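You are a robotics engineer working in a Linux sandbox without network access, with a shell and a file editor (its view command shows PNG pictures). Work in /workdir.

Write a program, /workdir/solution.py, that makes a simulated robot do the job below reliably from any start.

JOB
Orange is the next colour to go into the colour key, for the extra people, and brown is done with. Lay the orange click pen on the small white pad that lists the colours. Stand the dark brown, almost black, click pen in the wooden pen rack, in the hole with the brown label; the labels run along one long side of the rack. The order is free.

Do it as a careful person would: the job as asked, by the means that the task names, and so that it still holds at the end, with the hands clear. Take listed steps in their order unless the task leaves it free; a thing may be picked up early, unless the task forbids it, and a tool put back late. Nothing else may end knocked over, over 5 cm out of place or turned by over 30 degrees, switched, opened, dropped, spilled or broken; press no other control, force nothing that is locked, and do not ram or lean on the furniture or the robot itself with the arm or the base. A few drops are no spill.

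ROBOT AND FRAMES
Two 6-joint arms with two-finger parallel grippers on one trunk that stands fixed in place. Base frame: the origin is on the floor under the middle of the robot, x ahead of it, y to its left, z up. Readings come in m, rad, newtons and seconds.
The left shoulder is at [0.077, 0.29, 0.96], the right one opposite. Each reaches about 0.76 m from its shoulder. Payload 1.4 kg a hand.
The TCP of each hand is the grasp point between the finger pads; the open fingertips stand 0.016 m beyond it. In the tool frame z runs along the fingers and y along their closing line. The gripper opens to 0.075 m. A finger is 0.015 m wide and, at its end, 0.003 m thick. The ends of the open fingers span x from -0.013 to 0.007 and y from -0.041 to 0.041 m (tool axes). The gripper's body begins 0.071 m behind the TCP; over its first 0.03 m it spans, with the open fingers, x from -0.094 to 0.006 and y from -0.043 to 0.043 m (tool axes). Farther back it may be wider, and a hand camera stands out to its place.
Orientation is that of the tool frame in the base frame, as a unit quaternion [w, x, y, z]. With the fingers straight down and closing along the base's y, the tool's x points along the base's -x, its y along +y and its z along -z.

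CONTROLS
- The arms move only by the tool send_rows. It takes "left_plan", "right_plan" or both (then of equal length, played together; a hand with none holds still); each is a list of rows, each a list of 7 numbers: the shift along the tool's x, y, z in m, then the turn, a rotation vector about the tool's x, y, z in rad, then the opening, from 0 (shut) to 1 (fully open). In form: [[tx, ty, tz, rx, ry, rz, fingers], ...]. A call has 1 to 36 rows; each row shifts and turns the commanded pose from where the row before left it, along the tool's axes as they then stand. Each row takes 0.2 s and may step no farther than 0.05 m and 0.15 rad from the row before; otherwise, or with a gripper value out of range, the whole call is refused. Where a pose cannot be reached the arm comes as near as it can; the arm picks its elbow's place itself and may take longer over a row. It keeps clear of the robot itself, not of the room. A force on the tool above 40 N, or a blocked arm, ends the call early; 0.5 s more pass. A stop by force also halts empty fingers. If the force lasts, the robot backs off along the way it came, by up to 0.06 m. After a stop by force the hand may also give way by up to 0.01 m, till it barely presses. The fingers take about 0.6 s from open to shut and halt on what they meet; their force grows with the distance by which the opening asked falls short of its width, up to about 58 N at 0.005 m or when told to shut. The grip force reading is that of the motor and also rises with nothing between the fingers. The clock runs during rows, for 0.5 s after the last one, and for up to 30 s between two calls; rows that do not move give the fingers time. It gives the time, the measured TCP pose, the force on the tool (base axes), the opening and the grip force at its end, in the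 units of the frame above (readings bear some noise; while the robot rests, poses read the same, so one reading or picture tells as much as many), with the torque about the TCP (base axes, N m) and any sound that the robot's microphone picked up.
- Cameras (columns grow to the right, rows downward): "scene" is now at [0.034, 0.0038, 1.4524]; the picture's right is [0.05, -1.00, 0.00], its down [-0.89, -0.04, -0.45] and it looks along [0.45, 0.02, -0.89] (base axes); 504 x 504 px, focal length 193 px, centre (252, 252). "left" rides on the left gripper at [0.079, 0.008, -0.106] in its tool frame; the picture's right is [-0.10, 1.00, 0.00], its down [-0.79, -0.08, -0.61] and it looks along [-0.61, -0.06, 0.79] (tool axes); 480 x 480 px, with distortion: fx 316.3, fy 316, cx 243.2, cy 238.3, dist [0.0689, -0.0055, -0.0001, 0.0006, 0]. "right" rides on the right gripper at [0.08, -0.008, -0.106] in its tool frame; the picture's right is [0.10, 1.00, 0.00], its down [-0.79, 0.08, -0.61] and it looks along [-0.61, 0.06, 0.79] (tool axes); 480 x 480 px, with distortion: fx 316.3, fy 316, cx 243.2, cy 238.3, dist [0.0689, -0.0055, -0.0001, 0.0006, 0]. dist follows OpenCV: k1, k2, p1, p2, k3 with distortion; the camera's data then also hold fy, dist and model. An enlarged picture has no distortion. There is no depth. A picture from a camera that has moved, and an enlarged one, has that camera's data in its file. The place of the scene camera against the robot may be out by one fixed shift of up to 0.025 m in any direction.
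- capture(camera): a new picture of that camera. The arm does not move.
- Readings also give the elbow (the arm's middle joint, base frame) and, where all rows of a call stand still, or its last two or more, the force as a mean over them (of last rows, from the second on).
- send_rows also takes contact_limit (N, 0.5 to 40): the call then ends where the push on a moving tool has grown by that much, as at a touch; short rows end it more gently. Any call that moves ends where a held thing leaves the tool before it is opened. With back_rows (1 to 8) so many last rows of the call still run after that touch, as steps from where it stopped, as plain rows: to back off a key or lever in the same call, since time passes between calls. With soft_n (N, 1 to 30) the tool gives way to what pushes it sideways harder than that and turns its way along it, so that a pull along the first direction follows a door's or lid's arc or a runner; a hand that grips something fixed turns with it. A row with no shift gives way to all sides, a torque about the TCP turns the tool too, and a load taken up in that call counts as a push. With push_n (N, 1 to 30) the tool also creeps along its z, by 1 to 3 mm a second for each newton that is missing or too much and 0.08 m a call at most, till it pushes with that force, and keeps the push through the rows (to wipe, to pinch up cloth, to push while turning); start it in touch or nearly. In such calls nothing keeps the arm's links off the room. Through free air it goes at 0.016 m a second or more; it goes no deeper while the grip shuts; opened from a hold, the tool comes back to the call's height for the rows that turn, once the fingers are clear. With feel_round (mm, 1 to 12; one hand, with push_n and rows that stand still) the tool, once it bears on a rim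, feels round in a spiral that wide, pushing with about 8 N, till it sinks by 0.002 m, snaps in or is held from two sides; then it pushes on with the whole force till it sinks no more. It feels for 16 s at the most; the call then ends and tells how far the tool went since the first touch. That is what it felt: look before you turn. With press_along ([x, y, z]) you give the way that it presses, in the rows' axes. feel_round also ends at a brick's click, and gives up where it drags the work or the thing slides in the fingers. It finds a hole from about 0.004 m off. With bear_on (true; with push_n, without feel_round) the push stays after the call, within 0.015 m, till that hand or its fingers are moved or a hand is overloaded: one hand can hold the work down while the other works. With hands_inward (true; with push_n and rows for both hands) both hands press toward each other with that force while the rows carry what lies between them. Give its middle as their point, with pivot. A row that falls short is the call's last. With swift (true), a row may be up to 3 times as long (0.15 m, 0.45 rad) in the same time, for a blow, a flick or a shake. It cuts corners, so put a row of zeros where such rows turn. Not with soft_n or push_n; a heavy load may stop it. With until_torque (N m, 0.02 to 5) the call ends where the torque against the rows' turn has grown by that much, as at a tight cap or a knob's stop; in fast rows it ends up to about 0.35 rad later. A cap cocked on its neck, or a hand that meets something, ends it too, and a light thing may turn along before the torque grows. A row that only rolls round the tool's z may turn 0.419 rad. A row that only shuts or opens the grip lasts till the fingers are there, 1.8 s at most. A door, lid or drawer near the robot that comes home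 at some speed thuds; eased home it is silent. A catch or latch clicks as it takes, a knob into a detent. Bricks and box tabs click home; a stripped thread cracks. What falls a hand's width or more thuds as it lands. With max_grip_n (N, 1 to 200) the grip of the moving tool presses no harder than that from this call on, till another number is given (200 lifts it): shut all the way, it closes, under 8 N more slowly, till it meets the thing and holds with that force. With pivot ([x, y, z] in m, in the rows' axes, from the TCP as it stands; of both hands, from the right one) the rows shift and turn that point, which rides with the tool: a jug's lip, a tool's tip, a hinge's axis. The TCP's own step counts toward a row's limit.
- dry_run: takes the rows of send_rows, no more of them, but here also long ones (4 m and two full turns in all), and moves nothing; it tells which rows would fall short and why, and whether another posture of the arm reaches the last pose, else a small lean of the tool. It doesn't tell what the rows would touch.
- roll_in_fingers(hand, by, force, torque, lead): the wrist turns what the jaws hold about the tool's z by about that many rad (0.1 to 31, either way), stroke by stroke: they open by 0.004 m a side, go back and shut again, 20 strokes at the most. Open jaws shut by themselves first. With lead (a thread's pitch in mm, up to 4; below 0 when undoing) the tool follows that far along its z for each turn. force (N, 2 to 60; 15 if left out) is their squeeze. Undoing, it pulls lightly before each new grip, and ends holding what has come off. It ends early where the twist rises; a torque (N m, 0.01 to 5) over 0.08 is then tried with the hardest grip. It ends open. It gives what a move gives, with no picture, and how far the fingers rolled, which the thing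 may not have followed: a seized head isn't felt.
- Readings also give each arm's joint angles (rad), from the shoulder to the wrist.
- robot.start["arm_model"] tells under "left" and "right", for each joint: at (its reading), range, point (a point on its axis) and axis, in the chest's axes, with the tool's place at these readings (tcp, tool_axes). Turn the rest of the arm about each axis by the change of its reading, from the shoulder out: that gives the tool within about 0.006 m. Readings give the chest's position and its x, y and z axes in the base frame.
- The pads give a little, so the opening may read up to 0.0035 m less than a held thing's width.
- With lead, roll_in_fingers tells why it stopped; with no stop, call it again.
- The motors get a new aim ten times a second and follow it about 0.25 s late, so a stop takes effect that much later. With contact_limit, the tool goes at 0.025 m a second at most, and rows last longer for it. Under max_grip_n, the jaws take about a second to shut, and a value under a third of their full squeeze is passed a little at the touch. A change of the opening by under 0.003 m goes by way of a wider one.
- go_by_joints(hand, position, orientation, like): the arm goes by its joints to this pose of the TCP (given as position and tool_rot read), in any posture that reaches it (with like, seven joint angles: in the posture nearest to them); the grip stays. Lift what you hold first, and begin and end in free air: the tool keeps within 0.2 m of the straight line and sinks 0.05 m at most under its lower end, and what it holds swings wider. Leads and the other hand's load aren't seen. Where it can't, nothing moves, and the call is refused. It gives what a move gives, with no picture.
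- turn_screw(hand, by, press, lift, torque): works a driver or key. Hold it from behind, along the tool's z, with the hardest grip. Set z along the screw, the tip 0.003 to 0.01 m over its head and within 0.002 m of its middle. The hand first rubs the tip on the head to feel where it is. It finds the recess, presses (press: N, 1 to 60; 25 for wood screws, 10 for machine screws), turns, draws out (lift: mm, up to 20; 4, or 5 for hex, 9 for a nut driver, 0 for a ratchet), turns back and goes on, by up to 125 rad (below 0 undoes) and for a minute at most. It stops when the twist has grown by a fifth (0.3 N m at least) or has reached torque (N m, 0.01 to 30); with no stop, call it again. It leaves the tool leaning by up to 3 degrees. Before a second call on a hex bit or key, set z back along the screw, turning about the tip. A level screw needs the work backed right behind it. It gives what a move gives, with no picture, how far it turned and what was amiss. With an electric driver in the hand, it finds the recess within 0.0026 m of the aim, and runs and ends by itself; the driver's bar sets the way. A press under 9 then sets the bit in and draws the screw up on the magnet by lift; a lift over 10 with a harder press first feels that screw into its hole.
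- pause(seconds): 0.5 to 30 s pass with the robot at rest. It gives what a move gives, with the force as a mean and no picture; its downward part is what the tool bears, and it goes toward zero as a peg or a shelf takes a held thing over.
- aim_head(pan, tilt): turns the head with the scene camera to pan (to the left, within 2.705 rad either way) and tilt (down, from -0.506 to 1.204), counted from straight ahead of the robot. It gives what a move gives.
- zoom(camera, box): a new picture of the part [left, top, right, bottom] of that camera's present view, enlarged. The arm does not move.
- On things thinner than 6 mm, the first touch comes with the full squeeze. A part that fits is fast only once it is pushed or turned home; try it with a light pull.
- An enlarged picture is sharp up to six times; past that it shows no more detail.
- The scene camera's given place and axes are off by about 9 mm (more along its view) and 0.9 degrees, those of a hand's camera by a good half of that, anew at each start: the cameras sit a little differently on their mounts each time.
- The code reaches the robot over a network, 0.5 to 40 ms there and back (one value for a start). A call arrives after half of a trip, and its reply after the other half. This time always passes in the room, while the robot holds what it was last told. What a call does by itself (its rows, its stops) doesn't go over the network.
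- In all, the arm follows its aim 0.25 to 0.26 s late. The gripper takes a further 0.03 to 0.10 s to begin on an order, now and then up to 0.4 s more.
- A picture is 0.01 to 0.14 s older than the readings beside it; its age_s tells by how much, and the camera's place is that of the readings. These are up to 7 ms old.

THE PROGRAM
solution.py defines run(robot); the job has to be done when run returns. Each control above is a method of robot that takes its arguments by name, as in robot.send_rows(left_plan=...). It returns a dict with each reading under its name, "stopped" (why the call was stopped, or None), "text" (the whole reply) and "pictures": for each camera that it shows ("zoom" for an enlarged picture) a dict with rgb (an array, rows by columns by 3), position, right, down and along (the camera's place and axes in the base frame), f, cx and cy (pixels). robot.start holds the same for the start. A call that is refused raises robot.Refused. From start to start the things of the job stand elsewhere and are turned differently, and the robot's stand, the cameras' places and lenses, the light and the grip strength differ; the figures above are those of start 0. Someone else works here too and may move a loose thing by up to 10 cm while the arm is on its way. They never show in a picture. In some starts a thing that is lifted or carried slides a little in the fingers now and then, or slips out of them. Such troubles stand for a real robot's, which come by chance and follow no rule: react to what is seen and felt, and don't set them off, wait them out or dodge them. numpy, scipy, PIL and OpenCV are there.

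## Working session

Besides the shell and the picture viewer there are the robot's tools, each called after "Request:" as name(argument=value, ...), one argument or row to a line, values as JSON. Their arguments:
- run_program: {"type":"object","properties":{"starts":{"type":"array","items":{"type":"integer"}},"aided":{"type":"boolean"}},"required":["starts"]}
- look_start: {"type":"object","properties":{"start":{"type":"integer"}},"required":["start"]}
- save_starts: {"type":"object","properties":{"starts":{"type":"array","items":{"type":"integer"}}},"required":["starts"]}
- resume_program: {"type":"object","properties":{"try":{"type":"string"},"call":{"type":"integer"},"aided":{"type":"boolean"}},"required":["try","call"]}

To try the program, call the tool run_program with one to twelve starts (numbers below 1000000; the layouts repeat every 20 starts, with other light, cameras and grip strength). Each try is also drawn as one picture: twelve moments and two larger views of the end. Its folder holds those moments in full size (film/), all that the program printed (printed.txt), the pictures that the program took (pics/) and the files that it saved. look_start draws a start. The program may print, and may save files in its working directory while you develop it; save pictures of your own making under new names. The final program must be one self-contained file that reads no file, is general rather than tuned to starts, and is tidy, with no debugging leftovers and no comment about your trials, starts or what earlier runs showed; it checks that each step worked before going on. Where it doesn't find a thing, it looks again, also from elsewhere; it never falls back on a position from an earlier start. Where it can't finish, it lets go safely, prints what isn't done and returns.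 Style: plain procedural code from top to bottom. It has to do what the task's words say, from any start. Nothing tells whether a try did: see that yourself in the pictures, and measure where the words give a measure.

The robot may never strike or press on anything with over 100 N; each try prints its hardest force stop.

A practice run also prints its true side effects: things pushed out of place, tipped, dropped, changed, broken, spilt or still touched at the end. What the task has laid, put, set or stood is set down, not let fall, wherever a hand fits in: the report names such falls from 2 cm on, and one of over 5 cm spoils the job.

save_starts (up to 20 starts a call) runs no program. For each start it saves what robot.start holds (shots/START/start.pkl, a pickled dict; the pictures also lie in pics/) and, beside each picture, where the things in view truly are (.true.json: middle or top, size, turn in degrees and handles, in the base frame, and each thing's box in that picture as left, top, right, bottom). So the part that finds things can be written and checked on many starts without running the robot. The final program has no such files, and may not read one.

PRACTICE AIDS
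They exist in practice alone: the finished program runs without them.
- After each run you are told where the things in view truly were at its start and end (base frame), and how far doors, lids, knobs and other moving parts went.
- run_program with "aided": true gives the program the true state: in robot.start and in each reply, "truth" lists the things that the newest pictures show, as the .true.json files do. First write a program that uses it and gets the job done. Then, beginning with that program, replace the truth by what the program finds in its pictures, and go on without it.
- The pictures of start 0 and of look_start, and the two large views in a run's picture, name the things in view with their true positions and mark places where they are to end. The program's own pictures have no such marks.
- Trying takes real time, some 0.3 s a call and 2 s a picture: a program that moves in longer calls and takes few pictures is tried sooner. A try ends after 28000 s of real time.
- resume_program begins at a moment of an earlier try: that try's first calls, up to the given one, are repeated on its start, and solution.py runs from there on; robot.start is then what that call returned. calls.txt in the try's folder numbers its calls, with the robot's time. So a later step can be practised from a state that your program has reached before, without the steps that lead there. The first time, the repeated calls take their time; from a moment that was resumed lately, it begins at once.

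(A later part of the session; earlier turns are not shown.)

```bash
cd /workdir; sed -n 330,800p main.py
```

```text
def shift_by(job, arm, offset, stride=0.015):
    place, rot = pose_in_map(arm, *forward(arm, arm["q"]))
    send(job, arm, line(arm, arm["q"], place + offset, rot), stride)


def travel(job, arm, place, rot):
    """Go to a pose in free air, no higher on the way than the desk and the rack call for."""
    points = hand_points(arm["opening"])
    if arm["held"] is not None:
        points = np.r_[points, pen_points(arm["held"]["tip"], arm["held"]["frame"][:, 0])]
    first, first_rot = pose_in_map(arm, *forward(arm, arm["q"]))

    def gaps(path):
        cloud = placed(points, *pose_in_map(arm, *forward(arm, np.array(path))))
        return np.c_[rack_gap(job, cloud).min(-1), cloud[..., 2].min(-1) - DESK - 0.01]

    wanted = np.minimum(gaps([arm["q"], joints_for(arm, place, rot)]).min(0) - 0.004, 0.025)
    options = []
    for rise in np.arange(0, 0.17, 0.02):
        path = line(arm, arm["q"], first + rise * UP, first_rot) if rise else [arm["q"]]
        if arm["held"] is None:
            goal = joints_for(arm, place + rise * UP, rot)
            path += list(np.linspace(path[-1], goal, int(np.abs(goal - path[-1]).max() / 0.1) + 2)[1:])
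        else:
            path += line(arm, path[-1], place + rise * UP, rot)
        path += line(arm, path[-1], place, rot) if rise else []
        options.append(((gaps(path) - wanted).min(), path))
        if options[-1][0] >= 0:
            break
    send(job, arm, max(options, key=lambda option: option[0])[1])


def settle(job, arm, place, rot, tolerance=0.0015):
    """Come to rest exactly at a near pose. A fading dither frees the joints from their friction."""
    goal = joints_for(arm, place, rot)
    for _ in range(3):
        aim = goal + arm["sag"]
        send(job, arm, [aim + DITHER * 1.5 * (1 - 0.07 * i) * (-1) ** i for i in range(10)] + [aim])
        miss = goal - inverse(arm, *read_pose(job, arm))[0]
        arm["sag"] = np.clip(arm["sag"] + 0.5 * miss, -STICTION, STICTION)
        if np.linalg.norm(read_pose(job, arm)[0] - forward(arm, goal)[0]) < tolerance:
            break


def glide(job, arm, place, rot):
    """Go slowly and straight to a near pose, with each joint's friction allowed for."""
    start = inverse(arm, *read_pose(job, arm))[0]
    path = line(arm, start, place, rot, step=0.004)
    lead = 0.65 * STICTION * np.clip((path[-1] - start) / (0.4 * STICTION), -1, 1)
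    send(job, arm, [q + arm["sag"] + lead for q in path])


def touch_down(job, arm, place, rot, surface):
    """Lower the hand till a fingertip rests lightly on the surface."""
    tips = np.concatenate([finger_corners(max(arm["opening"], 2 * PEN_RADIUS), side)[:4] for side in (-1, 1)])

    def height(at, turned):
        return placed(tips, at, turned)[:, 2].min() - surface

    glide(job, arm, place - (height(place, rot) + 0.001) * UP, rot)
    if height(*tool_pose(job, arm)) > 0.006:
        shift_by(job, arm, CARRY * UP)
        raise Trouble("something is in the fingers' way")
    if height(*tool_pose(job, arm)) > 0.0008:
        shift_by(job, arm, -min(height(*tool_pose(job, arm)) + 0.0005, 0.003) * UP)


def park(job, arm):
    if np.linalg.norm(tool_pose(job, arm)[0] - PARK[arm["name"]]) > 0.05:
        travel(job, arm, PARK[arm["name"]] + arm["shift"], arm["twist"] @ FINGERS_DOWN)


# ---------------------------------------------------------------- pictures

def make_view(picture):
    """A picture with its camera, and maps of the colour classes in it."""
    u, _, v = np.linalg.svd(np.array([picture["right"], picture["down"], picture["along"]]))
    rgb = cv2.GaussianBlur(picture["rgb"].astype(np.float32), (0, 0), 0.7)
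    r, g, b = np.moveaxis(rgb, -1, 0)
    wood = (b + 4 < 0.5 * (r + 4)) & (g < 0.8 * r)
    r, g, b = np.moveaxis(rgb * np.float32(np.clip(100 / np.median(r[wood]), 0.7, 1.4) if wood.any() else 1), -1, 0)
    top = np.maximum(r, np.maximum(g, b))
    tint = (top - np.minimum(r, np.minimum(g, b))) / (top + 12)
    plain = ramp(tint, 0.48, 0.32)
    dark = plain * ramp(top, 135, 100)
    return {"axes": u @ v, "place": np.array(picture["position"], float), "rgb": rgb,
            "focal": np.array([picture["f"], picture.get("fy", picture["f"])]),
            "centre": np.array([picture["cx"], picture["cy"]]), "dist": picture.get("dist", [0, 0])[:2],
            "seen": np.ones_like(top), "wood": wood.astype(np.float32), "light": np.log(r + g + b + 20),
            "plain": plain * ramp((r - b) / (top + 12), 0.3, 0.2) + dark * ramp((r - b) / (top + 12), 0.2, 0.3),
            "dark": dark, "grey": dark * ramp((r - b) / (top + 12), 0.2, 0.08) * ramp(tint, 0.3, 0.2),
            "white": ramp(tint, 0.2, 0.12) * ramp(top, 120, 160), "pale": ramp(r, 130, 150) * ramp(b, 55, 75),
            "gaudy": np.maximum(ramp(np.maximum(g, b) - r, 10, 28), ramp(r - 2.5 * g, 10, 40)),
            "orange": ramp(np.log(np.maximum(r - b, 1)), 4.0, 5.25) * ramp(np.abs(g / (r + 1) - 0.5), 0.22, 0.14)}


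def project(view, points):
    v = (points - view["place"]) @ view["axes"].T
    x = v[..., :2] / np.maximum(v[..., 2:], 1e-3)
    r2 = np.minimum(np.sum(x * x, -1, keepdims=True), 4)
    return x * (1 + view["dist"][0] * r2 + view["dist"][1] * r2 ** 2) * view["focal"] + view["centre"]


def rays(view, pixels):
    x = bent = (pixels - view["centre"]) / view["focal"]
    for _ in range(5):
        r2 = np.sum(x * x, -1, keepdims=True)
        x = bent / (1 + view["dist"][0] * r2 + view["dist"][1] * r2 ** 2)
    return np.concatenate([x, np.ones_like(x[..., :1])], -1) @ view["axes"]


def at_height(origin, directions, z):
    return origin + directions * (z - origin[2]) / directions[..., 2:]


def sample(view, points, *layers):
    """The layers' values where the points show in the picture, and 0 outside of it."""
    pixels = (project(view, points) - 0.5).astype(np.float32).reshape(len(points), -1, 2)
    values = [cv2.remap(view[name], pixels, None, cv2.INTER_LINEAR) for name in layers]
    return [v.reshape(points.shape[:-1] + v.shape[2:]) for v in values]


def spots(z, step, near=None, reach=None):
    """A grid of points at a height: all over the map, or round a place."""
    low, high = MAP_ORIGIN, MAP_ORIGIN + CELL * (np.array(MAP_SHAPE) - 0.5)
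    if near is not None:
        low, high = near[:2] - reach, near[:2] + reach
    x, y = np.meshgrid(np.arange(low[0], high[0], step), np.arange(low[1], high[1], step), indexing="ij")
    return np.stack([x, y, np.full_like(x, z)], -1)


def with_yaws(points, yaws):
    index = grid(np.arange(len(points)), np.arange(len(yaws)))
    return np.c_[points[index[:, 0], :2], yaws[index[:, 1]]]


def zoom_on(job, camera, view, point, times):
    """An enlarged picture round a point, taken from where the view was taken."""
    size = view["rgb"].shape[0]
    half = round(size / times / 2)
    u, v = (int(c) for c in np.clip(project(view, point), half, size - half))
    picture = call(job, "zoom", camera=camera, box=[u - half, v - half, u + half, v + half])["pictures"]["zoom"]
    return dict(make_view(picture), axes=view["axes"], place=view["place"].copy())


def hide(view, parts, margin):
    """Mark as not seen what lies behind parts of the robot, each given by some of its pixels."""
    hidden = np.zeros(view["seen"].shape, np.uint8)
    for pixels in parts:
        cv2.fillConvexPoly(hidden, cv2.convexHull(pixels.clip(-9999, 9999).astype(np.int32)), 1)
    view["seen"] = 1 - cv2.dilate(hidden, np.ones((margin, margin))).astype(np.float32)


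def scene_view(job):
    """The desk as the head sees it, pieced together from enlarged pictures."""
    size = job["head"]["rgb"].shape[0]
    side = size // 4
    tiles = [[call(job, "zoom", camera="scene", box=[u, v, u + side, v + side])["pictures"]["zoom"]
              for u in size // 2 - 3 * side // 2 + side * np.arange(3).astype(object)]
             for v in (size // 2 - side, size // 2)]
    rgb = np.vstack([np.hstack([tile["rgb"] for tile in row]) for row in tiles])
    view = dict(make_view(dict(tiles[0][0], rgb=rgb)), axes=job["head"]["axes"], place=job["head"]["place"].copy())
    hide(view, [project(view, placed(hand_points(FULL_OPENING), *tool_pose(job, arm))) for arm in job["arms"].values()], 61)
    return view


def grain_map(view, reach=np.inf):
    """The wood grain seen from straight above, and where it is seen."""
    cells = spots(DESK, CELL)
    light, wood, seen = sample(view, cells, "light", "wood", "seen")
    usable = (wood * seen > 0.9) & (np.linalg.norm(cells - view["place"], axis=-1) < reach)
    usable = cv2.erode(usable.astype(np.uint8), np.ones((5, 5))).astype(np.float32)

    def smooth(image, sigma):
        return cv2.GaussianBlur(image * usable, (0, 0), sigma) / (cv2.GaussianBlur(usable, (0, 0), sigma) + 1e-4)

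    band = smooth(light, 1) - smooth(light, 4)
    return band / np.sqrt(smooth(band * band, 8) + 1e-4) * usable, usable


def match_grain(job, view, reach):
    """Places on the desk as a view has them, and where the map has the same grain."""
    grain, usable = grain_map(view, 3.3 * (view["place"][2] - DESK))
    half = 16
    edge = half + reach
    whole = cv2.blur(usable, (2 * half + 1,) * 2)[edge:-edge, edge:-edge] > 0.8
    step = int(np.clip(np.sqrt(whole.sum() / 150), 6, 24))
    pairs = []
    for i, j in np.argwhere(whole[::step, ::step]) * step + edge:
        fit = cv2.matchTemplate(job["grain"][i - edge:i + edge + 1, j - edge:j + edge + 1],
                                grain[i - half:i + half + 1, j - half:j + half + 1], cv2.TM_CCORR)
        a, b = np.unravel_index(fit.argmax(), fit.shape)
        if 0 < a < 2 * reach and 0 < b < 2 * reach and fit[a, b] > 0.15 * (2 * half + 1) ** 2:
            fine = [(t[2] - t[0]) / (2 * (2 * t[1] - t[0] - t[2])) for t in (fit[a - 1:a + 2, b], fit[a, b - 1:b + 2])]
            pairs.append([[i, j], [i + a + fine[0] - reach, j + b + fine[1] - reach]])
    if len(pairs) < 12:
        return None
    pairs = np.array(pairs)
    agree = cv2.findHomography(pairs[:, 0], pairs[:, 1], cv2.RANSAC, 2.5 if reach > 20 else 1.2, maxIters=5000)[1]
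    pairs = pairs[agree[:, 0] > 0] * CELL + MAP_ORIGIN
    return (np.c_[pairs[:, 0], np.full(len(pairs), DESK)], pairs[:, 1]) if len(pairs) >= 10 else None


def register(job, view):
    """The view with its camera's true pose in the map, or None if the grain does not tell it."""
    axes, place = view["axes"], view["place"]
    for reach in (48, 10, 4):
        matches = match_grain(job, view, reach)
        if matches is None:
            return None
        sight = (matches[0] - view["place"]) @ view["axes"].T @ axes

        def misfit(x):
            hits = at_height(place + x[3:], sight @ matrix(x[:3]).T, DESK)
            return np.r_[(hits[:, :2] - matches[1]).ravel() / 0.0005, x[:3] / 0.04, x[3:] / 0.015]

        fit = least_squares(misfit, np.zeros(6), loss="soft_l1")
        view = dict(view, axes=axes @ matrix(fit.x[:3]).T, place=place + fit.x[3:])
    sure = len(sight) >= 20 and np.sqrt(np.mean(fit.fun[:-6] ** 2)) < 2
    return view if sure and np.linalg.norm(fit.x[:3]) < 12 * DEG and np.linalg.norm(fit.x[3:]) < 0.06 else None


def find_fingertips(view):
    """The point midway between the open fingers' ends, in the camera's frame, or None."""
    big = cv2.resize(view["rgb"], None, fx=3, fy=3, interpolation=cv2.INTER_CUBIC)
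    body = np.s_[-150:, 450:-450]
    own = np.median(big[body], (0, 1))
    big *= own.mean() / own
    grey = (np.ptp(big, axis=-1) < 8 + 0.2 * big.max(-1)) & (big.mean(-1) < 2.2 * own.mean() + 15)
    labels = cv2.connectedComponents(cv2.morphologyEx(grey.astype(np.uint8), cv2.MORPH_OPEN, np.ones((5, 5))))[1]
    hand = labels == np.bincount(labels[body].ravel(), minlength=2)[1:].argmax() + 1
    pixels = []
    for left, right in ((300, 720), (740, 1200)):
        rows, columns = np.nonzero(hand[420:, left:right])
        if len(rows) == 0:
            return None
        pixels.append([columns[rows < rows.min() + 9].mean() + left + 0.5, rows.min() + 420])
    a, b = rays(view, np.array(pixels) / 3)
    depth = np.linalg.lstsq(np.c_[-a, b], FINGERTIP_SPAN * view["tool"][:, 1], rcond=None)[0]
    skew = np.linalg.norm(b * depth[1] - a * depth[0] - FINGERTIP_SPAN * view["tool"][:, 1])
    return view["axes"] @ (a * depth[0] + b * depth[1]) / 2 if skew < 0.002 else None


def hand_view(job, arm):
    picture = call(job, "capture", camera=arm["name"])["pictures"][arm["name"]]
    return dict(make_view(picture), tool=read_pose(job, arm)[1])


def calibrate_eye(job, arm):
    """Find how the hand's camera sits on its mount, from two pictures of the fingers against bare desk."""
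    places = spots(DESK + 0.17, 0.03, PARK[arm["name"]], 0.45).reshape(-1, 3)
    room = cv2.distanceTransform(job["bare"].astype(np.uint8), cv2.DIST_L2, 3) * CELL
    behind_tips = room_at(room, places[:, None] + grid([0.1], [-0.09, 0.09], [0])).min(1)
    cost = (3 * ramp(behind_tips, 0.04, 0) + np.linalg.norm(places - PARK[arm["name"]], axis=-1)
            + 9 * ramp(slack_at(arm, places, np.tile(FINGERS_DOWN, (len(places), 1, 1))), 0.25, 0.1)
            + 9 * (places[:, 0] < PARK[arm["name"]][0]))
    found, arm["opening"] = [], FULL_OPENING
    for spot in places[np.argsort(cost)[:8]]:
        travel(job, arm, spot, FINGERS_DOWN)
        view = hand_view(job, arm)
        tips, rot = find_fingertips(view), view["axes"] @ view["tool"]
        if tips is None:
            continue
        place = tips - rot @ FINGERTIP_CORNER
        for other in found:
            if np.linalg.norm(other - place) < 0.0025:
                arm["eye"] = ((other + place) / 2, rot)
                return
        if np.linalg.norm(place - view["axes"] @ (read_pose(job, arm)[0] - view["place"])) < 0.03:
            found.append(place)
    raise Trouble(f"the {arm['name']} fingers do not show clearly")


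def look(job, arm):
    """A picture of the hand's camera, placed in the map. It updates where the hand truly is."""
    view = hand_view(job, arm)
    eye_place, eye_rot = arm["eye"]
    own = dict(view, axes=eye_rot, place=-eye_place @ eye_rot)
    opening = job["reading"][arm["name"] + "_width"]
    body = grid([0, view["rgb"].shape[1]], [project(own, np.array([0.0, 0.0, -0.056]))[1], view["rgb"].shape[0]])
    hide(view, [project(own, finger_corners(opening, side)) for side in (-1, 1)] + [body], 7)
    place, rot = tool_pose(job, arm)
    guess = dict(view, axes=eye_rot @ rot.T, place=place - rot @ eye_rot.T @ eye_place)
    view = register(job, guess)
    if view is None:
        return dict(guess, sure=False)
    place, rot = read_pose(job, arm)
    arm["shift"] = view["place"] + eye_place @ view["axes"] - place
    arm["twist"] = view["axes"].T @ eye_rot @ rot.T
    return dict(view, sure=True)


# ---------------------------------------------------------------- finding the things

def pen_radius(along):
    return np.interp(along, [-0.001, 0, 0.0114, 0.0115, 0.0415, 0.0416, 0.134, 0.135, 0.143, 0.144],
                     [0, 0.0015, 0.0042, 0.0052, 0.0052, 0.0049, 0.0049, 0.003, 0.003, 0])


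def on_pen(view, tips, axes, along, across):
    """Points on the side of each pen that faces the camera, or beside the pen."""
    side = unit(np.cross(axes, tips - PEN_MIDDLE * axes - view["place"]))
    bulge = np.sqrt(np.maximum(pen_radius(along) ** 2 - across ** 2, 0))
    return tips[:, None] + np.c_[-along, across, bulge] @ np.stack([axes, side, np.cross(axes, side)], 1)


def pen_strips(view, tips, axes):
    """Two measures of a layer along a stretch of each pen: its mean, and how it stands out from beside."""
    def strip(layer, first, last, count, across=(-0.002, 0, 0.002)):
        points = on_pen(view, tips, axes, *grid(np.linspace(first, last, count), across).T)
        values, seen = sample(view, points, layer, "seen")
        return (values * seen).sum(1) / np.maximum(seen.sum(1), 0.3 * seen.shape[1])

    def stands_out(layer, first, last, count):
        return (strip(layer, first, last, count, [-0.004, -0.002, 0, 0.002, 0.004])
                - strip(layer, first, last, count, [-0.008, -0.006, 0.006, 0.008]))

    return strip, stands_out


def lying_score(view, colour, tips, axes):
    """How well lying pens at these poses fit the picture, from 0 to about 1."""
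    strip, stands_out = pen_strips(view, tips, axes)
    grip = stands_out("dark", 0.014, 0.040, 6)
    barrel = stands_out("orange", 0.043, 0.091, 10) if colour == "orange" else stands_out("plain", 0.043, 0.130, 12)
    joint = strip("grey", 0.034, 0.0405, 4) - strip("grey", 0.0425, 0.049, 4)
    ends = (strip("plain", 0.001, 0.007, 4, [0]) - strip("plain", -0.007, -0.001, 4, [0])
            + strip("plain", 0.136, 0.142, 4, [0]) - strip("plain", 0.146, 0.152, 4, [0])) / 2
    way = strip("grey", 0.014, 0.040, 6) - strip("grey", 0.103, 0.129, 6)
    other = sum(strip(layer, 0.045, 0.130, 12, [-0.004, -0.002, 0, 0.002, 0.004])
                for layer in (["gaudy"] if colour == "orange" else ["gaudy", "orange"]))
    both = np.minimum(grip, barrel)
    return 0.5 * both + 0.1 * (grip + barrel + joint + ends + way) * ramp(both, 0, 0.3) - other


def grip_score(view, tips, axes):
    """How well the grey grips of held pens at these poses fit the picture, from 0 to about 1."""
    strip, stands_out = pen_strips(view, tips, axes)
    ends = (strip("grey", 0.0125, 0.020, 4) - strip("grey", 0.003, 0.0105, 4, [0])
            + strip("grey", 0.033, 0.0405, 4) - strip("grey", 0.0425, 0.050, 4)) / 2
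    return 0.6 * stands_out("grey", 0.013, 0.040, 7) + 0.4 * ends


def outline_score(view, tips, axes, first, last):
    """How much the colour changes across both edges of a stretch of these pens, from 0 to 1."""
    along, side = grid(np.arange(first, last, 0.003), [-1, 1]).T
    inside, outside = (np.log(12 + sample(view, on_pen(view, tips, axes, along, side * (pen_radius(along) + margin)),
                                          "rgb")[0]) for margin in (-0.0008, 0.0008))
    return np.tanh(np.linalg.norm(inside - outside, axis=-1) / 0.6).mean(1)


def find_held_pen(views, guess, reach):
    """The upright pen near the guess, from two views of its lower half, or None."""
    def pose(x):
        axes = unit(guess["axis"] + x[..., 3:] @ np.eye(3)[:2])
        return x[..., :3] + 0.027 * axes, axes

    def score(x, outline):
        scores = [grip_score(view, *pose(x)) + (outline and outline_score(view, *pose(x), 0.004, 0.068))
                  for view in views]
        return np.min(scores, 0) + np.mean(scores, 0)

    offsets = np.arange(-reach, reach + 0.001, 0.0025)
    starts = grid(offsets, offsets, offsets[::2], [0], [0]) + np.r_[guess["tip"] - 0.027 * guess["axis"], 0, 0]
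    x = search(lambda c: score(c, 0), starts, [0.0015, 0.0015, 0.002, 0.08, 0.08], count=5)[0]
    x = polish(lambda c: score(c, 1), x, [0.0005, 0.0005, 0.001, 0.03, 0.03])[0]
    if min(grip_score(view, *pose(x[None]))[0] for view in views) < 0.35:
        return None
    return dict(zip(("tip", "axis"), pose(x)))


def standing_score(view, hole):
    """How well a dark pen that stands in the hole, leaning as it may, fits the picture."""
    def score(x):
        axes = unit(x @ np.eye(3)[:2] - UP)
        tips = hole + (HOLE_DEPTH + 0.012) * axes * [1, 1, 0] / 2 * 1.4 - HOLE_DEPTH * UP
        dark = pen_strips(view, tips, axes)[1]("dark", 0.052, 0.130, 16)
        return (outline_score(view, tips, axes, 0.052, 0.130) + dark) / 2

    return search(score, grid(*[np.arange(-0.2, 0.21, 0.01)] * 2), [0.004, 0.004], count=3)[1]


def surface_at(job, point):
    on_pad = job["pad"] is not None and np.all(np.abs(in_thing(job["pad"], point)) < PAD_HALF)
    return DESK + PAD_THICKNESS * on_pad


def find_pen(job, view, colour, near=None):
    """The lying pen of that colour, or None. The search starts from the pens' grey grips."""
    points = spots(DESK + PEN_RADIUS, 0.003, near, 0.18)
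    grey, seen = sample(view, points, "grey", "seen")
    grips = points[(cv2.blur(grey * seen, (3, 3)) > 0.4) & (cv2.blur(grey, (13, 13)) < 0.6)]

    def pose(x, surface):
        axes = heading(x[..., 2])
        return x * [1, 1, 0] + (surface + PEN_RADIUS) * UP + 0.027 * axes, axes

    steps = [0.0015, 0.0015, 1.5 * DEG]
    x, score = search(lambda c: lying_score(view, colour, *pose(c, DESK)),
                      with_yaws(grips, np.arange(0, 360, 4) * DEG), steps, count=20)
    if score < 0.33:
        return None
    tip, axis = pose(x, DESK)
    surface = surface_at(job, tip - PEN_MIDDLE * axis)
    if surface > DESK:
        x[:2] = at_height(view["place"], tip - 0.027 * axis - view["place"], surface + PEN_RADIUS)[:2]
        tip, axis = pose(polish(lambda c: lying_score(view, colour, *pose(c, surface)), x, steps)[0], surface)
    return {"tip": tip, "axis": axis}


def pad_score(view, poses):
    """How well the pad's outline fits, from -1 to 1: white just inside of its edges, and not outside."""
    def ring(margin):
        (a, b), along = PAD_HALF + margin, np.linspace(-0.85, 0.85, 9)
        local = np.r_[grid(along * a, [b]), grid(along * a, [-b]), grid([a], along * b), grid([-a], along * b)]
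        return sample(view, on_thing(poses, local, DESK + PAD_THICKNESS), "white", "seen")

    total = 0
    for margin in (0.0015, 0.005):
        (inside, seen_in), (outside, seen_out) = ring(-margin), ring(margin)
        total = total + ((inside - outside - 0.5) * seen_in * seen_out).mean(1)
    return total


def find_pad(view, near=None):
    """The pad's x, y and the yaw of its long side, or None. Near a known place, part of it may be hidden."""
    points = spots(DESK + PAD_THICKNESS, 0.005, near, 0.15)
    white, seen = sample(view, points, "white", "seen")
    blank = cv2.morphologyEx(white * seen, cv2.MORPH_CLOSE, np.ones((5, 5)))
    middles = points[cv2.blur(blank, (15, 15)) > 0.5 * cv2.blur(seen, (15, 15)) + 0.05]
    starts = with_yaws(middles, np.arange(0, 180, 5) * DEG)
    pose, score = search(lambda c: pad_score(view, c), starts if near is None else np.r_[starts, [near]],
                         [0.002, 0.002, 2 * DEG])
    return pose if score > (0.45 if near is None else 0.18) else None


def rack_score(view, poses, z, across):
    """How much lighter the rack's top is than its holes, that far to both sides of their edges."""
    ways = np.array([[1, 0], [-1, 0], [0, 1], [0, -1]])
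    edges = (ways * HOLE_HALF)[:, None] + ways[:, None, ::-1] * np.array([-0.003, 0, 0.003])[:, None]
    light = []
    for offset in (across, -across):
        local = (np.c_[HOLES, 0 * HOLES][:, None, None] + edges + offset * ways[:, None]).reshape(-1, 2)
        value, seen = sample(view, on_thing(poses, local, z), "light", "seen")
        light.append(np.where(seen > 0.99, value, np.nan).reshape(len(poses), 8, 4, 3))
    contrast = np.nan_to_num(np.clip(light[0] - light[1], 0, 1.3)).mean(3)
    return (contrast.min(2) + contrast.mean(2)).mean(1) / 2


def refine_rack(view, pose):
    for across, steps in ((0.003, [0.002, 0.002, 1.5 * DEG]), (0.0008, [0.0005, 0.0005, 0.3 * DEG])):
        pose, score = polish(lambda c: rack_score(view, c, RACK_TOP, across), pose, steps)
    return pose, score


def find_rack(view):
    """The rack's x, y and the yaw of its long side, or None."""
    points = spots(RACK_TOP, 0.004)
    pale, white = sample(view, points, "pale", "white")
    wooden = (pale > 0.5) & (white < 0.5)
    middles = points[wooden & (cv2.blur(wooden.astype(np.float32), (7, 7)) < 0.93)]
    pose, score = search(lambda c: rack_score(view, c, RACK_TOP, 0.004),
                         with_yaws(middles, np.arange(0, 180, 4) * DEG), [0.002, 0.002, 2 * DEG], count=30)
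    if score < 0.3:
        return None
    shifts = on_thing(pose, grid(HOLES[2:7] - HOLES[4], [0]), pose[2])
    return max((refine_rack(view, shifted) for shifted in shifts), key=lambda r: r[1])[0]


def brown_hole(view, rack):
    """The middle of the opening of the hole with the brown label, or None if no such label shows."""
```

```bash
cd /workdir; sed -n 800,1240p main.py
```

```text
    """The middle of the opening of the hole with the brown label, or None if no such label shows."""
    side = np.sign(in_thing(rack, view["place"])[1])
    local = grid(HOLES, [side * RACK_HALF[1]])[:, None] + grid([-0.006, 0, 0.006], [0])
    band, text = (np.median(sample(view, on_thing(rack, local.reshape(-1, 2), RACK_TOP - depth).reshape(8, 3, 3),
                                   "rgb")[0], 1) for depth in (0.0135, 0.020))
    paper = np.median(text.max(1))
    r, g, b = (band / paper).T
    brown = (r > 0.15) & (r < 0.7) & (g > 0.42 * r) & (g < 0.8 * r) & (b < 0.72 * r)
    labelled = np.sum((g > r) | (b > r)) >= 2
    return on_thing(rack, grid(HOLES[brown], [0]), RACK_TOP)[0] if labelled and brown.sum() == 1 else None


def calibrate_head(job, view, rack):
    """Correct the head camera's height, which sets the map's scale, by the spacing of the holes."""
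    def pose(x):
        way = x[:, :3] * [1, 1, 0] + RACK_TOP * UP - view["place"]
        return np.c_[(view["place"] + way * (1 + x[:, 3:] / way[:, 2:]))[:, :2], x[:, 2]]

    x = polish(lambda c: rack_score(view, pose(c), RACK_TOP + c[:, 3:], 0.0008), np.r_[rack, 0],
               [0.0004, 0.0004, 0.2 * DEG, 0.008])[0]
    job["head"]["place"][2] -= x[3]


def find_bare_desk(view):
    """The cells of the map in which the desk's deep red wood shows."""
    cells = spots(DESK, CELL)
    (r, _, b), orange = np.moveaxis(sample(view, cells, "rgb")[0], -1, 0), sample(view, cells, "orange")[0]
    blue = cv2.blur((b + 4) / (r + 4), (3, 3))
    wood = sample(view, cells, "wood")[0] > 0.5
    other = (blue > np.median(blue[wood]) + 0.17) | (orange > 0.8)
    return cv2.morphologyEx(other.astype(np.uint8), cv2.MORPH_OPEN, np.ones((3, 3))) == 0


def survey(job):
    """Park both hands and find all the things anew."""
    for arm in job["arms"].values():
        park(job, arm)
    view = scene_view(job)
    rack = find_rack(view)
    if rack is not None and not job["calibrated"]:
        calibrate_head(job, zoom_on(job, "scene", job["head"], np.r_[rack[:2], RACK_TOP], 5), rack)
        view["place"], job["calibrated"] = job["head"]["place"].copy(), True
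        rack = find_rack(view)
    job.update(view=view, grain=grain_map(view)[0], bare=find_bare_desk(view), rack=rack, pad=find_pad(view),
               hole=None if rack is None else brown_hole(view, rack))
    job["pens"] = {colour: find_pen(job, view, colour) for colour in ("orange", "brown")}
    if job["pens"]["brown"] is not None:
        job["standing"] = None
    job["stands"] = job["standing"] is not None and job["hole"] is not None and standing_score(view, job["hole"]) > 0.2


def new_job(robot):
    job = {"robot": robot, "reading": robot.start, "rack": None, "pad": None, "standing": None, "calibrated": False,
           "detours": {"orange": 0, "brown": 0},
           "arms": {hand: read_arm(robot.start, hand) for hand in ("right", "left")}}
    for arm in job["arms"].values():
        reset_command(job, arm)
    call(job, "aim_head", pan=0.0, tilt=1.03)
    job["head"] = make_view(call(job, "capture", camera="scene")["pictures"]["scene"])
    return job


# ---------------------------------------------------------------- planning

def all_grasps():
    """Ways to hold a pen: its tip towards the camera or away, the hand's lean along it, the place held."""
    flip, lean, hold = grid([1, -1], np.arange(-35, 26, 5) * DEG, [0.025, 0.04, 0.055, 0.07, 0.08, 0.105]).T
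    axis, back = flip[:, None] * about(1, -lean)[..., 0], -about(1, -lean)[..., 2]
    return {"frame": pen_frame(axis, back), "tip": PINCH + hold[:, None] * axis,
            "cost": 0.5 * (lean / (25 * DEG)) ** 2 + 0.7 * ((hold - PEN_MIDDLE) / 0.04) ** 2,
            "upends": (flip > 0) & (lean > 14 * DEG) & (hold > 0.075) & (hold < 0.09)}


def chosen(options, index):
    return {key: value[index] for key, value in options.items()}


def lying(middle, yaw, roll):
    """A level pen, with the hand rolled about it by that much."""
    axis = heading(yaw)
    return {"tip": middle + PEN_MIDDLE * axis, "frame": pen_frame(axis, UP) @ about(0, roll)}


def tool_for(grasp, pen):
    rot = pen["frame"] @ np.swapaxes(grasp["frame"], -1, -2)
    return pen["tip"] - rotated(rot, grasp["tip"]), rot


def pose_cost(job, arm, place, rot, rise):
    """How tight it is to come straight down to these poses; infinite where it cannot be done."""
    slack = np.minimum(slack_at(arm, place, rot), slack_at(arm, place + rise * UP, rot))
    cost, able = np.full(slack.shape, np.inf), slack > 0.08
    points = hand_points(PICK_OPENING)
    cloud = placed(points, place[able], rot[able])
    gap, height = rack_gap(job, cloud).min(-1), cloud[:, points[:, 2] < -0.05, 2].min(-1) - DESK
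    tight = ramp(slack[able], 0.35, 0.08) ** 2 + ramp(gap, 0.035, 0.006) ** 2 + ramp(height, 0.04, 0.022) ** 2
    cost[able] = np.where((gap > 0.006) & (height > 0.022), 3 * tight, np.inf)
    return cost


def cost_table(job, arm, grasps, pens, rise=HOVER):
    """The cost of each grasp (rows) at each pose of the pen (columns)."""
    return np.array([pose_cost(job, arm, *tool_for(chosen(grasps, i), pens), rise) + pens["cost"]
                     for i in range(len(grasps["tip"]))])


def room_map(job, pen):
    """For each cell of the map, how far it is to the desk's edge or to anything but this pen."""
    bare = job["bare"].astype(np.uint8)
    ends = (pen_points(pen["tip"], pen["axis"])[[0, -1], :2] - MAP_ORIGIN) / CELL
    cv2.line(bare, *(tuple(int(c) for c in end[::-1]) for end in ends), 1, 26)
    return cv2.distanceTransform(bare, cv2.DIST_L2, 3) * CELL


def room_at(room, points):
    cells = np.clip(((points[..., :2] - MAP_ORIGIN) / CELL).astype(int), 0, np.array(MAP_SHAPE) - 1)
    return room[cells[..., 0], cells[..., 1]]


def pick_costs(job, arm, grasps, pen):
    """For each grasp, the cost of taking the lying pen with it, and the best roll of the hand."""
    rolls = np.array([0, -7, 7, -14, 14]) * DEG
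    poses = dict(lying(middle_of(pen), np.full(len(rolls), yaw_of(pen["axis"])), rolls), cost=(rolls / (9 * DEG)) ** 2)
    table = cost_table(job, arm, grasps, poses)
    beside = grid([0], [-PICK_OPENING / 2, PICK_OPENING / 2], [PINCH[2]])
    room = room_at(room_map(job, pen), placed(beside, *tool_for(grasps, chosen(poses, 0)))).min(-1)
    return table.min(1) + grasps["cost"] + 3 * ramp(room, 0.012, 0), rolls[table.argmin(1)]


def pad_goals(job):
    """Ways for the pen to lie on the pad: best in its middle and along its long side."""
    u, v, turn, roll = grid([-0.015, 0, 0.015], [-0.015, 0, 0.015], np.arange(0, 360, 15) * DEG,
                            np.arange(-24, 25, 8) * DEG).T
    middles = on_thing(job["pad"], np.c_[u, v], DESK + PAD_THICKNESS + PEN_RADIUS)
    cost = 1.5 * np.sin(turn) ** 2 + (u ** 2 + 2 * v ** 2) / 0.02 ** 2 + (roll / (18 * DEG)) ** 2
    return dict(lying(middles, job["pad"][2] + turn, roll), cost=cost)


def hole_goals(job):
    """Ways for the pen to stand in its hole: the side that the hand comes from, and how near the bottom."""
    side, short = grid(np.arange(-130, -60, 5) * DEG, [0.001, 0.007, 0.014]).T
    return {"tip": job["hole"] + (short - HOLE_DEPTH)[:, None] * UP, "frame": pen_frame(-UP, heading(side)),
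            "cost": ((side + 95 * DEG) / (30 * DEG)) ** 2 + short / 0.005}


def desk_goals(job, pen):
    """Ways for the pen to lie on bare desk, well clear of the edge and of other things."""
    places = with_yaws(spots(0, 0.025, middle_of(pen), 0.2).reshape(-1, 3), np.arange(0, 360, 20) * DEG)
    middles = places * [1, 1, 0] + (DESK + PEN_RADIUS) * UP
    goals = lying(middles, places[:, 2], np.zeros(len(places)))
    body = pen_points(goals["tip"][:, None], goals["frame"][:, None, :, 0])
    room = np.minimum(room_at(room_map(job, pen), body), rack_gap(job, body) - 0.01).min(-1)
    goals["cost"] = 3 * ramp(room, 0.06, 0.02) ** 2 + 4 * np.linalg.norm(middles - middle_of(pen), axis=-1)
    return chosen(goals, np.nonzero(room > 0.02)[0])


def plan_move(job, colour):
    """The arm, grasp and roll with which to take the pen, and a place to lay it first if that is easier."""
    pen, grasps, right = job["pens"][colour], all_grasps(), job["arms"]["right"]
    if colour == "orange":
        finish = cost_table(job, right, grasps, pad_goals(job), CARRY).min(1)
    else:
        finish = np.where(grasps["upends"], cost_table(job, right, grasps, hole_goals(job)).min(1), np.inf)
    costs, rolls = pick_costs(job, right, grasps, pen)
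    k = (costs + finish).argmin()
    plans = [(costs[k] + finish[k], right, chosen(grasps, k), rolls[k], None)]
    stops, detour = desk_goals(job, pen), DETOUR_COST * (1 + 2 * job["detours"][colour])
    if plans[0][0] > detour + (finish + grasps["cost"]).min() and len(stops["cost"]):
        useful = np.argsort(finish + grasps["cost"])[:30 if colour == "orange" else 3]
        onward = (cost_table(job, right, chosen(grasps, useful), stops) + (finish + grasps["cost"])[useful, None]).min(0)
        stops = chosen(dict(stops, cost=onward), np.argsort(onward)[:150])
        for arm in job["arms"].values():
            costs, rolls = pick_costs(job, arm, grasps, pen)
            table = cost_table(job, arm, grasps, stops) + costs[:, None] + detour
            k, j = np.unravel_index(table.argmin(), table.shape)
            plans.append((table[k, j], arm, chosen(grasps, k), rolls[k], chosen(stops, j)))
    cost, *plan = min(plans, key=lambda p: p[0])
    if np.isinf(cost):
        raise Trouble(f"there is no way to take the {colour} pen to its place")
    return plan


def best_goal(job, arm, goals):
    """The easiest of the goals for the pen as it now sits in the hand."""
    costs = pose_cost(job, arm, *tool_for(arm["held"], goals), CARRY) + goals["cost"]
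    if not np.isfinite(costs).any():
        raise Trouble("the pen cannot be put down as it is held")
    return chosen(goals, costs.argmin())


def watching_pose(job, arm):
    """A pose from which the hand's camera looks at the hole from the side, past its own fingers."""
    side, slope, roll = grid(np.arange(50, 150, 10), [35, 40, 45, 50], [-30, -15, 0, 15, 30]).T * DEG
    sight = -heading(side) * np.cos(slope)[:, None] - UP * np.sin(slope)[:, None]
    right = unit(np.cross(UP, sight))
    axes = np.stack([right, np.cross(sight, right), sight], -1) @ about(2, roll) @ about(0, -16 * DEG)
    eye_place, eye_rot = arm["eye"]
    rot = axes @ eye_rot
    place = job["hole"] + 0.025 * UP - 0.28 * sight + axes @ eye_place
    liking = ((side - 90 * DEG) / (30 * DEG)) ** 2 + ((slope - 38 * DEG) / (12 * DEG)) ** 2 + (roll / (40 * DEG)) ** 2
    k = (np.minimum(pose_cost(job, arm, place, rot, 0), 99) + liking).argmin()
    return place[k], rot[k]


# ---------------------------------------------------------------- the steps

def sure_look(job, arm):
    """A look that is placed in the map; from a little higher where the first shows too little grain."""
    for rise in (0, 0.02, 0.03):
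        if rise:
            shift_by(job, arm, rise * UP)
        view = look(job, arm)
        if view["sure"]:
            return view
    raise Trouble(f"the {arm['name']} camera cannot tell where it is")


def pen_under_hand(job, view, colour, expected):
    pen = find_pen(job, view, colour, middle_of(expected))
    if (pen is None or np.linalg.norm(middle_of(pen) - middle_of(expected)) > 0.02
            or angle_between(pen["axis"], expected["axis"]) > 10 * DEG):
        raise Trouble(f"the {colour} pen is not where it was")
    return pen


def take_pen(job, arm, colour, grasp, roll):
    def pose(of):
        return tool_for(grasp, lying(middle_of(of), yaw_of(of["axis"]), roll))

    pen = job["pens"][colour]
    place, rot = pose(pen)
    arm["opening"] = PICK_OPENING
    travel(job, arm, place + HOVER * UP, rot)
    pen = pen_under_hand(job, sure_look(job, arm), colour, pen)
    place, rot = pose(pen)
    travel(job, arm, place + 2 * SKIM * UP, rot)
    for _ in range(4):
        settle(job, arm, place + SKIM * UP, rot)
        pen = pen_under_hand(job, look(job, arm), colour, pen)
        place, rot = pose(pen)
        at, turned = tool_pose(job, arm)
        if np.linalg.norm((at - place)[:2]) < 0.003 and np.linalg.norm(rotvec(turned @ rot.T)) < 3 * DEG:
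            break
    touch_down(job, arm, place, rot, pen["tip"][2] - PEN_RADIUS)
    set_grip(job, arm, 0)
    check_hold(job, arm)
    at, turned = tool_pose(job, arm)
    axis = unit(pen["axis"] @ turned * [1, 0, 1])
    arm["held"] = {"tip": (pen["tip"] - at) @ turned * [1, 0, 1], "frame": pen_frame(axis, -UP), "from": pen}
    shift_by(job, arm, CARRY * UP)
    check_hold(job, arm)


def release(job, arm, opening, way):
    """Open the fingers and draw them off that way."""
    set_grip(job, arm, opening)
    arm["held"] = None
    shift_by(job, arm, way)


def lay_down(job, arm, goal):
    """Lower the pen from just above the goal, and let go once it rests there."""
    place, rot = tool_for(arm["held"], goal)
    travel(job, arm, place + SKIM * UP, rot)
    look(job, arm)
    check_hold(job, arm)
    touch_down(job, arm, place, rot, goal["tip"][2] - PEN_RADIUS)
    release(job, arm, 0.022, 0.05 * UP)


def carry_over(job, arm, goal, height):
    place, rot = tool_for(arm["held"], goal)
    travel(job, arm, place + height * UP, rot)
    check_hold(job, arm)
    return look(job, arm)


def lay_on_desk(job, arm, goal, height):
    """Lay the pen down at the goal, unless the rack or the pad has come to be there."""
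    pale, seen = sample(carry_over(job, arm, goal, height), spots(DESK, CELL), "pale", "seen")
    job["bare"] &= cv2.morphologyEx((pale * seen > 0.5).astype(np.uint8), cv2.MORPH_OPEN, np.ones((15, 15))) == 0
    if room_at(room_map(job, arm["held"]["from"]), pen_points(goal["tip"], goal["frame"][:, 0])).min() < 0.016:
        raise Trouble("the place on the desk is no longer free")
    lay_down(job, arm, goal)


def lay_on_pad(job, arm):
    for _ in range(4):
        view = carry_over(job, arm, best_goal(job, arm, pad_goals(job)), CARRY)
        pad = find_pad(view, job["pad"])
        if pad is None:
            shift_by(job, arm, 0.06 * UP)
            pad = find_pad(look(job, arm), job["pad"])
        if pad is None:
            break
        moved = np.linalg.norm(pad[:2] - job["pad"][:2]) > 0.015
        job["pad"] = pad
        if not moved:
            return lay_down(job, arm, best_goal(job, arm, pad_goals(job)))
    raise Trouble("the pad is not where it was")


def watch_from_side(job, side_view):
    """An enlarged view of the hole from the left hand, lined up on the rack."""
    view = zoom_on(job, "left", side_view, job["hole"] + 0.03 * UP, 2)
    rack, score = refine_rack(view, job["rack"])
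    error = on_thing(rack, in_thing(job["rack"], job["hole"][None]), RACK_TOP)[0] - job["hole"]
    if score < 0.2 or np.linalg.norm(error) > 0.012:
        raise Trouble("the rack is not where it was")
    return dict(view, place=view["place"] - error)


def watch_from_head(job):
    """An enlarged view of the hole from the head. It makes sure of the label and follows the rack."""
    view = zoom_on(job, "scene", job["head"], job["hole"] + 0.02 * UP, 6)
    rack, score = refine_rack(view, job["rack"])
    hole = brown_hole(view, rack)
    if score < 0.3 or hole is None or np.linalg.norm(hole - job["hole"]) > 0.012:
        raise Trouble("the brown label is not where it was")
    job.update(rack=rack, hole=hole)
    return view


def measure_held_pen(job, arm, views):
    """Find the upright pen, and bring the arm's errors and the pen's seat in the fingers up to date."""
    (place, rot), held = tool_pose(job, arm), arm["held"]
    guess = {"tip": place + rot @ held["tip"], "axis": rot @ held["frame"][:, 0]}
    pen = find_held_pen(views, guess, 0.015) or find_held_pen(views, guess, 0.04)
    if pen is None:
        raise Trouble("the brown pen does not show above the rack")
    axis = unit(pen["axis"] @ rot * [1, 0, 1])
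    turn = matrix(np.cross(rot @ axis, pen["axis"]))
    pinch = place + turn @ rot @ PINCH
    held.update(tip=PINCH + axis * ((pen["tip"] - pinch) @ pen["axis"]), frame=pen_frame(axis, -UP))
    arm["twist"] = turn @ arm["twist"]
    arm["shift"] = arm["shift"] + pen["tip"] - place - turn @ rot @ held["tip"]
    return pen


def stand_in_rack(job, arm, side_view):
    """Turn the pen upright, steer it down to the bottom of its hole, and let go."""
    def pose(height):
        return tool_for(arm["held"], dict(goal, tip=job["hole"] + height * UP))

    goal = best_goal(job, arm, hole_goals(job))
    watch_from_side(job, side_view)
    travel(job, arm, *pose(0.04))
    for attempt in range(10):
        check_hold(job, arm)
        views = watch_from_head(job), watch_from_side(job, side_view)
        pen = measure_held_pen(job, arm, views)
        height, off = pen["tip"][2] - RACK_TOP, np.linalg.norm((pen["tip"] - job["hole"])[:2])
        tilt, leeway = angle_between(pen["axis"], -UP), 1 + attempt / 6
        if height < -0.006 and off < 0.005 and tilt < 5 * DEG:
            break
        if 0.002 < height < 0.014 and off < 0.0015 * leeway and tilt < 1.5 * DEG * leeway:
            glide(job, arm, *pose(-0.013))
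            continue
        if height < 0.002:
            shift_by(job, arm, (0.012 - height) * UP)
        goal = best_goal(job, arm, hole_goals(job))
        settle(job, arm, *pose(0.008), tolerance=0.001)
    else:
        raise Trouble("the pen does not line up with its hole")
    place, rot = pose(best_goal(job, arm, hole_goals(job))["tip"][2] - RACK_TOP)
    glide(job, arm, place, rot)
    check_hold(job, arm)
    if tool_pose(job, arm)[0][2] > place[2] + 0.01:
        raise Trouble("the pen does not go down into its hole")
    job["standing"] = job["hole"]
    release(job, arm, 0.036, -0.06 * rot[:, 2])


def start_watching(job):
    left = job["arms"]["left"]
    left["opening"] = FULL_OPENING
    travel(job, left, *watching_pose(job, left))
    return sure_look(job, left)


def move_pen(job, colour):
    """Take the pen to its place, or else to where it can be taken better."""
    if any(thing is None for thing in (job["pens"][colour], job["pad" if colour == "orange" else "hole"])):
        raise Trouble(f"the {colour} pen or its place is not to be seen")
    arm, grasp, roll, stop = plan_move(job, colour)
    side_view = start_watching(job) if colour == "brown" and stop is None else None
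    take_pen(job, arm, colour, grasp, roll)
    if stop is not None:
        job["detours"][colour] += 1
        lay_on_desk(job, arm, stop, CARRY)
    elif colour == "orange":
        lay_on_pad(job, arm)
    else:
        stand_in_rack(job, arm, side_view)


def free_hands(job):
    """Lay down a pen that is still in a hand, and open fingers that are shut."""
    for arm in job["arms"].values():
        if arm["held"] is not None and holds_pen(job, arm):
            place, rot = tool_pose(job, arm)
            lowest = placed(pen_points(arm["held"]["tip"], arm["held"]["frame"][:, 0]), place, rot)[:, 2].min()
            shift_by(job, arm, max(RACK_TOP + 0.025 - lowest, 0) * UP)
            lay_on_desk(job, arm, best_goal(job, arm, desk_goals(job, arm["held"]["from"])), HOVER)
        elif arm["opening"] == 0:
            release(job, arm, PICK_OPENING, 0.04 * UP)


def is_done(job, colour):
    pen = job["pens"][colour]
    if colour == "brown":
        return job["stands"]
    return (pen is not None and job["pad"] is not None
            and np.all(np.abs(in_thing(job["pad"], middle_of(pen))) < PAD_HALF - 0.028))


def run(robot):
    job = new_job(robot)
    tries, undone = {"orange": 0, "brown": 0}, ["orange", "brown"]
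    for _ in range(24):
        try:
            free_hands(job)
            survey(job)
            undone = [colour for colour in tries if not is_done(job, colour)]
            open_tasks = [colour for colour in undone if tries[colour] < 8]
            if not open_tasks:
                break
            colour = min(open_tasks, key=lambda c: tries[c] // 3)
            tries[colour] += 1
            for arm in job["arms"].values():
                if arm["eye"] is None:
                    calibrate_eye(job, arm)
                    park(job, arm)
            move_pen(job, colour)
        except Trouble as trouble:
            print(f"Looking again, as {trouble}.")
    for colour in undone:
        print(f"Not done: the {colour} pen is not in its place.")
```

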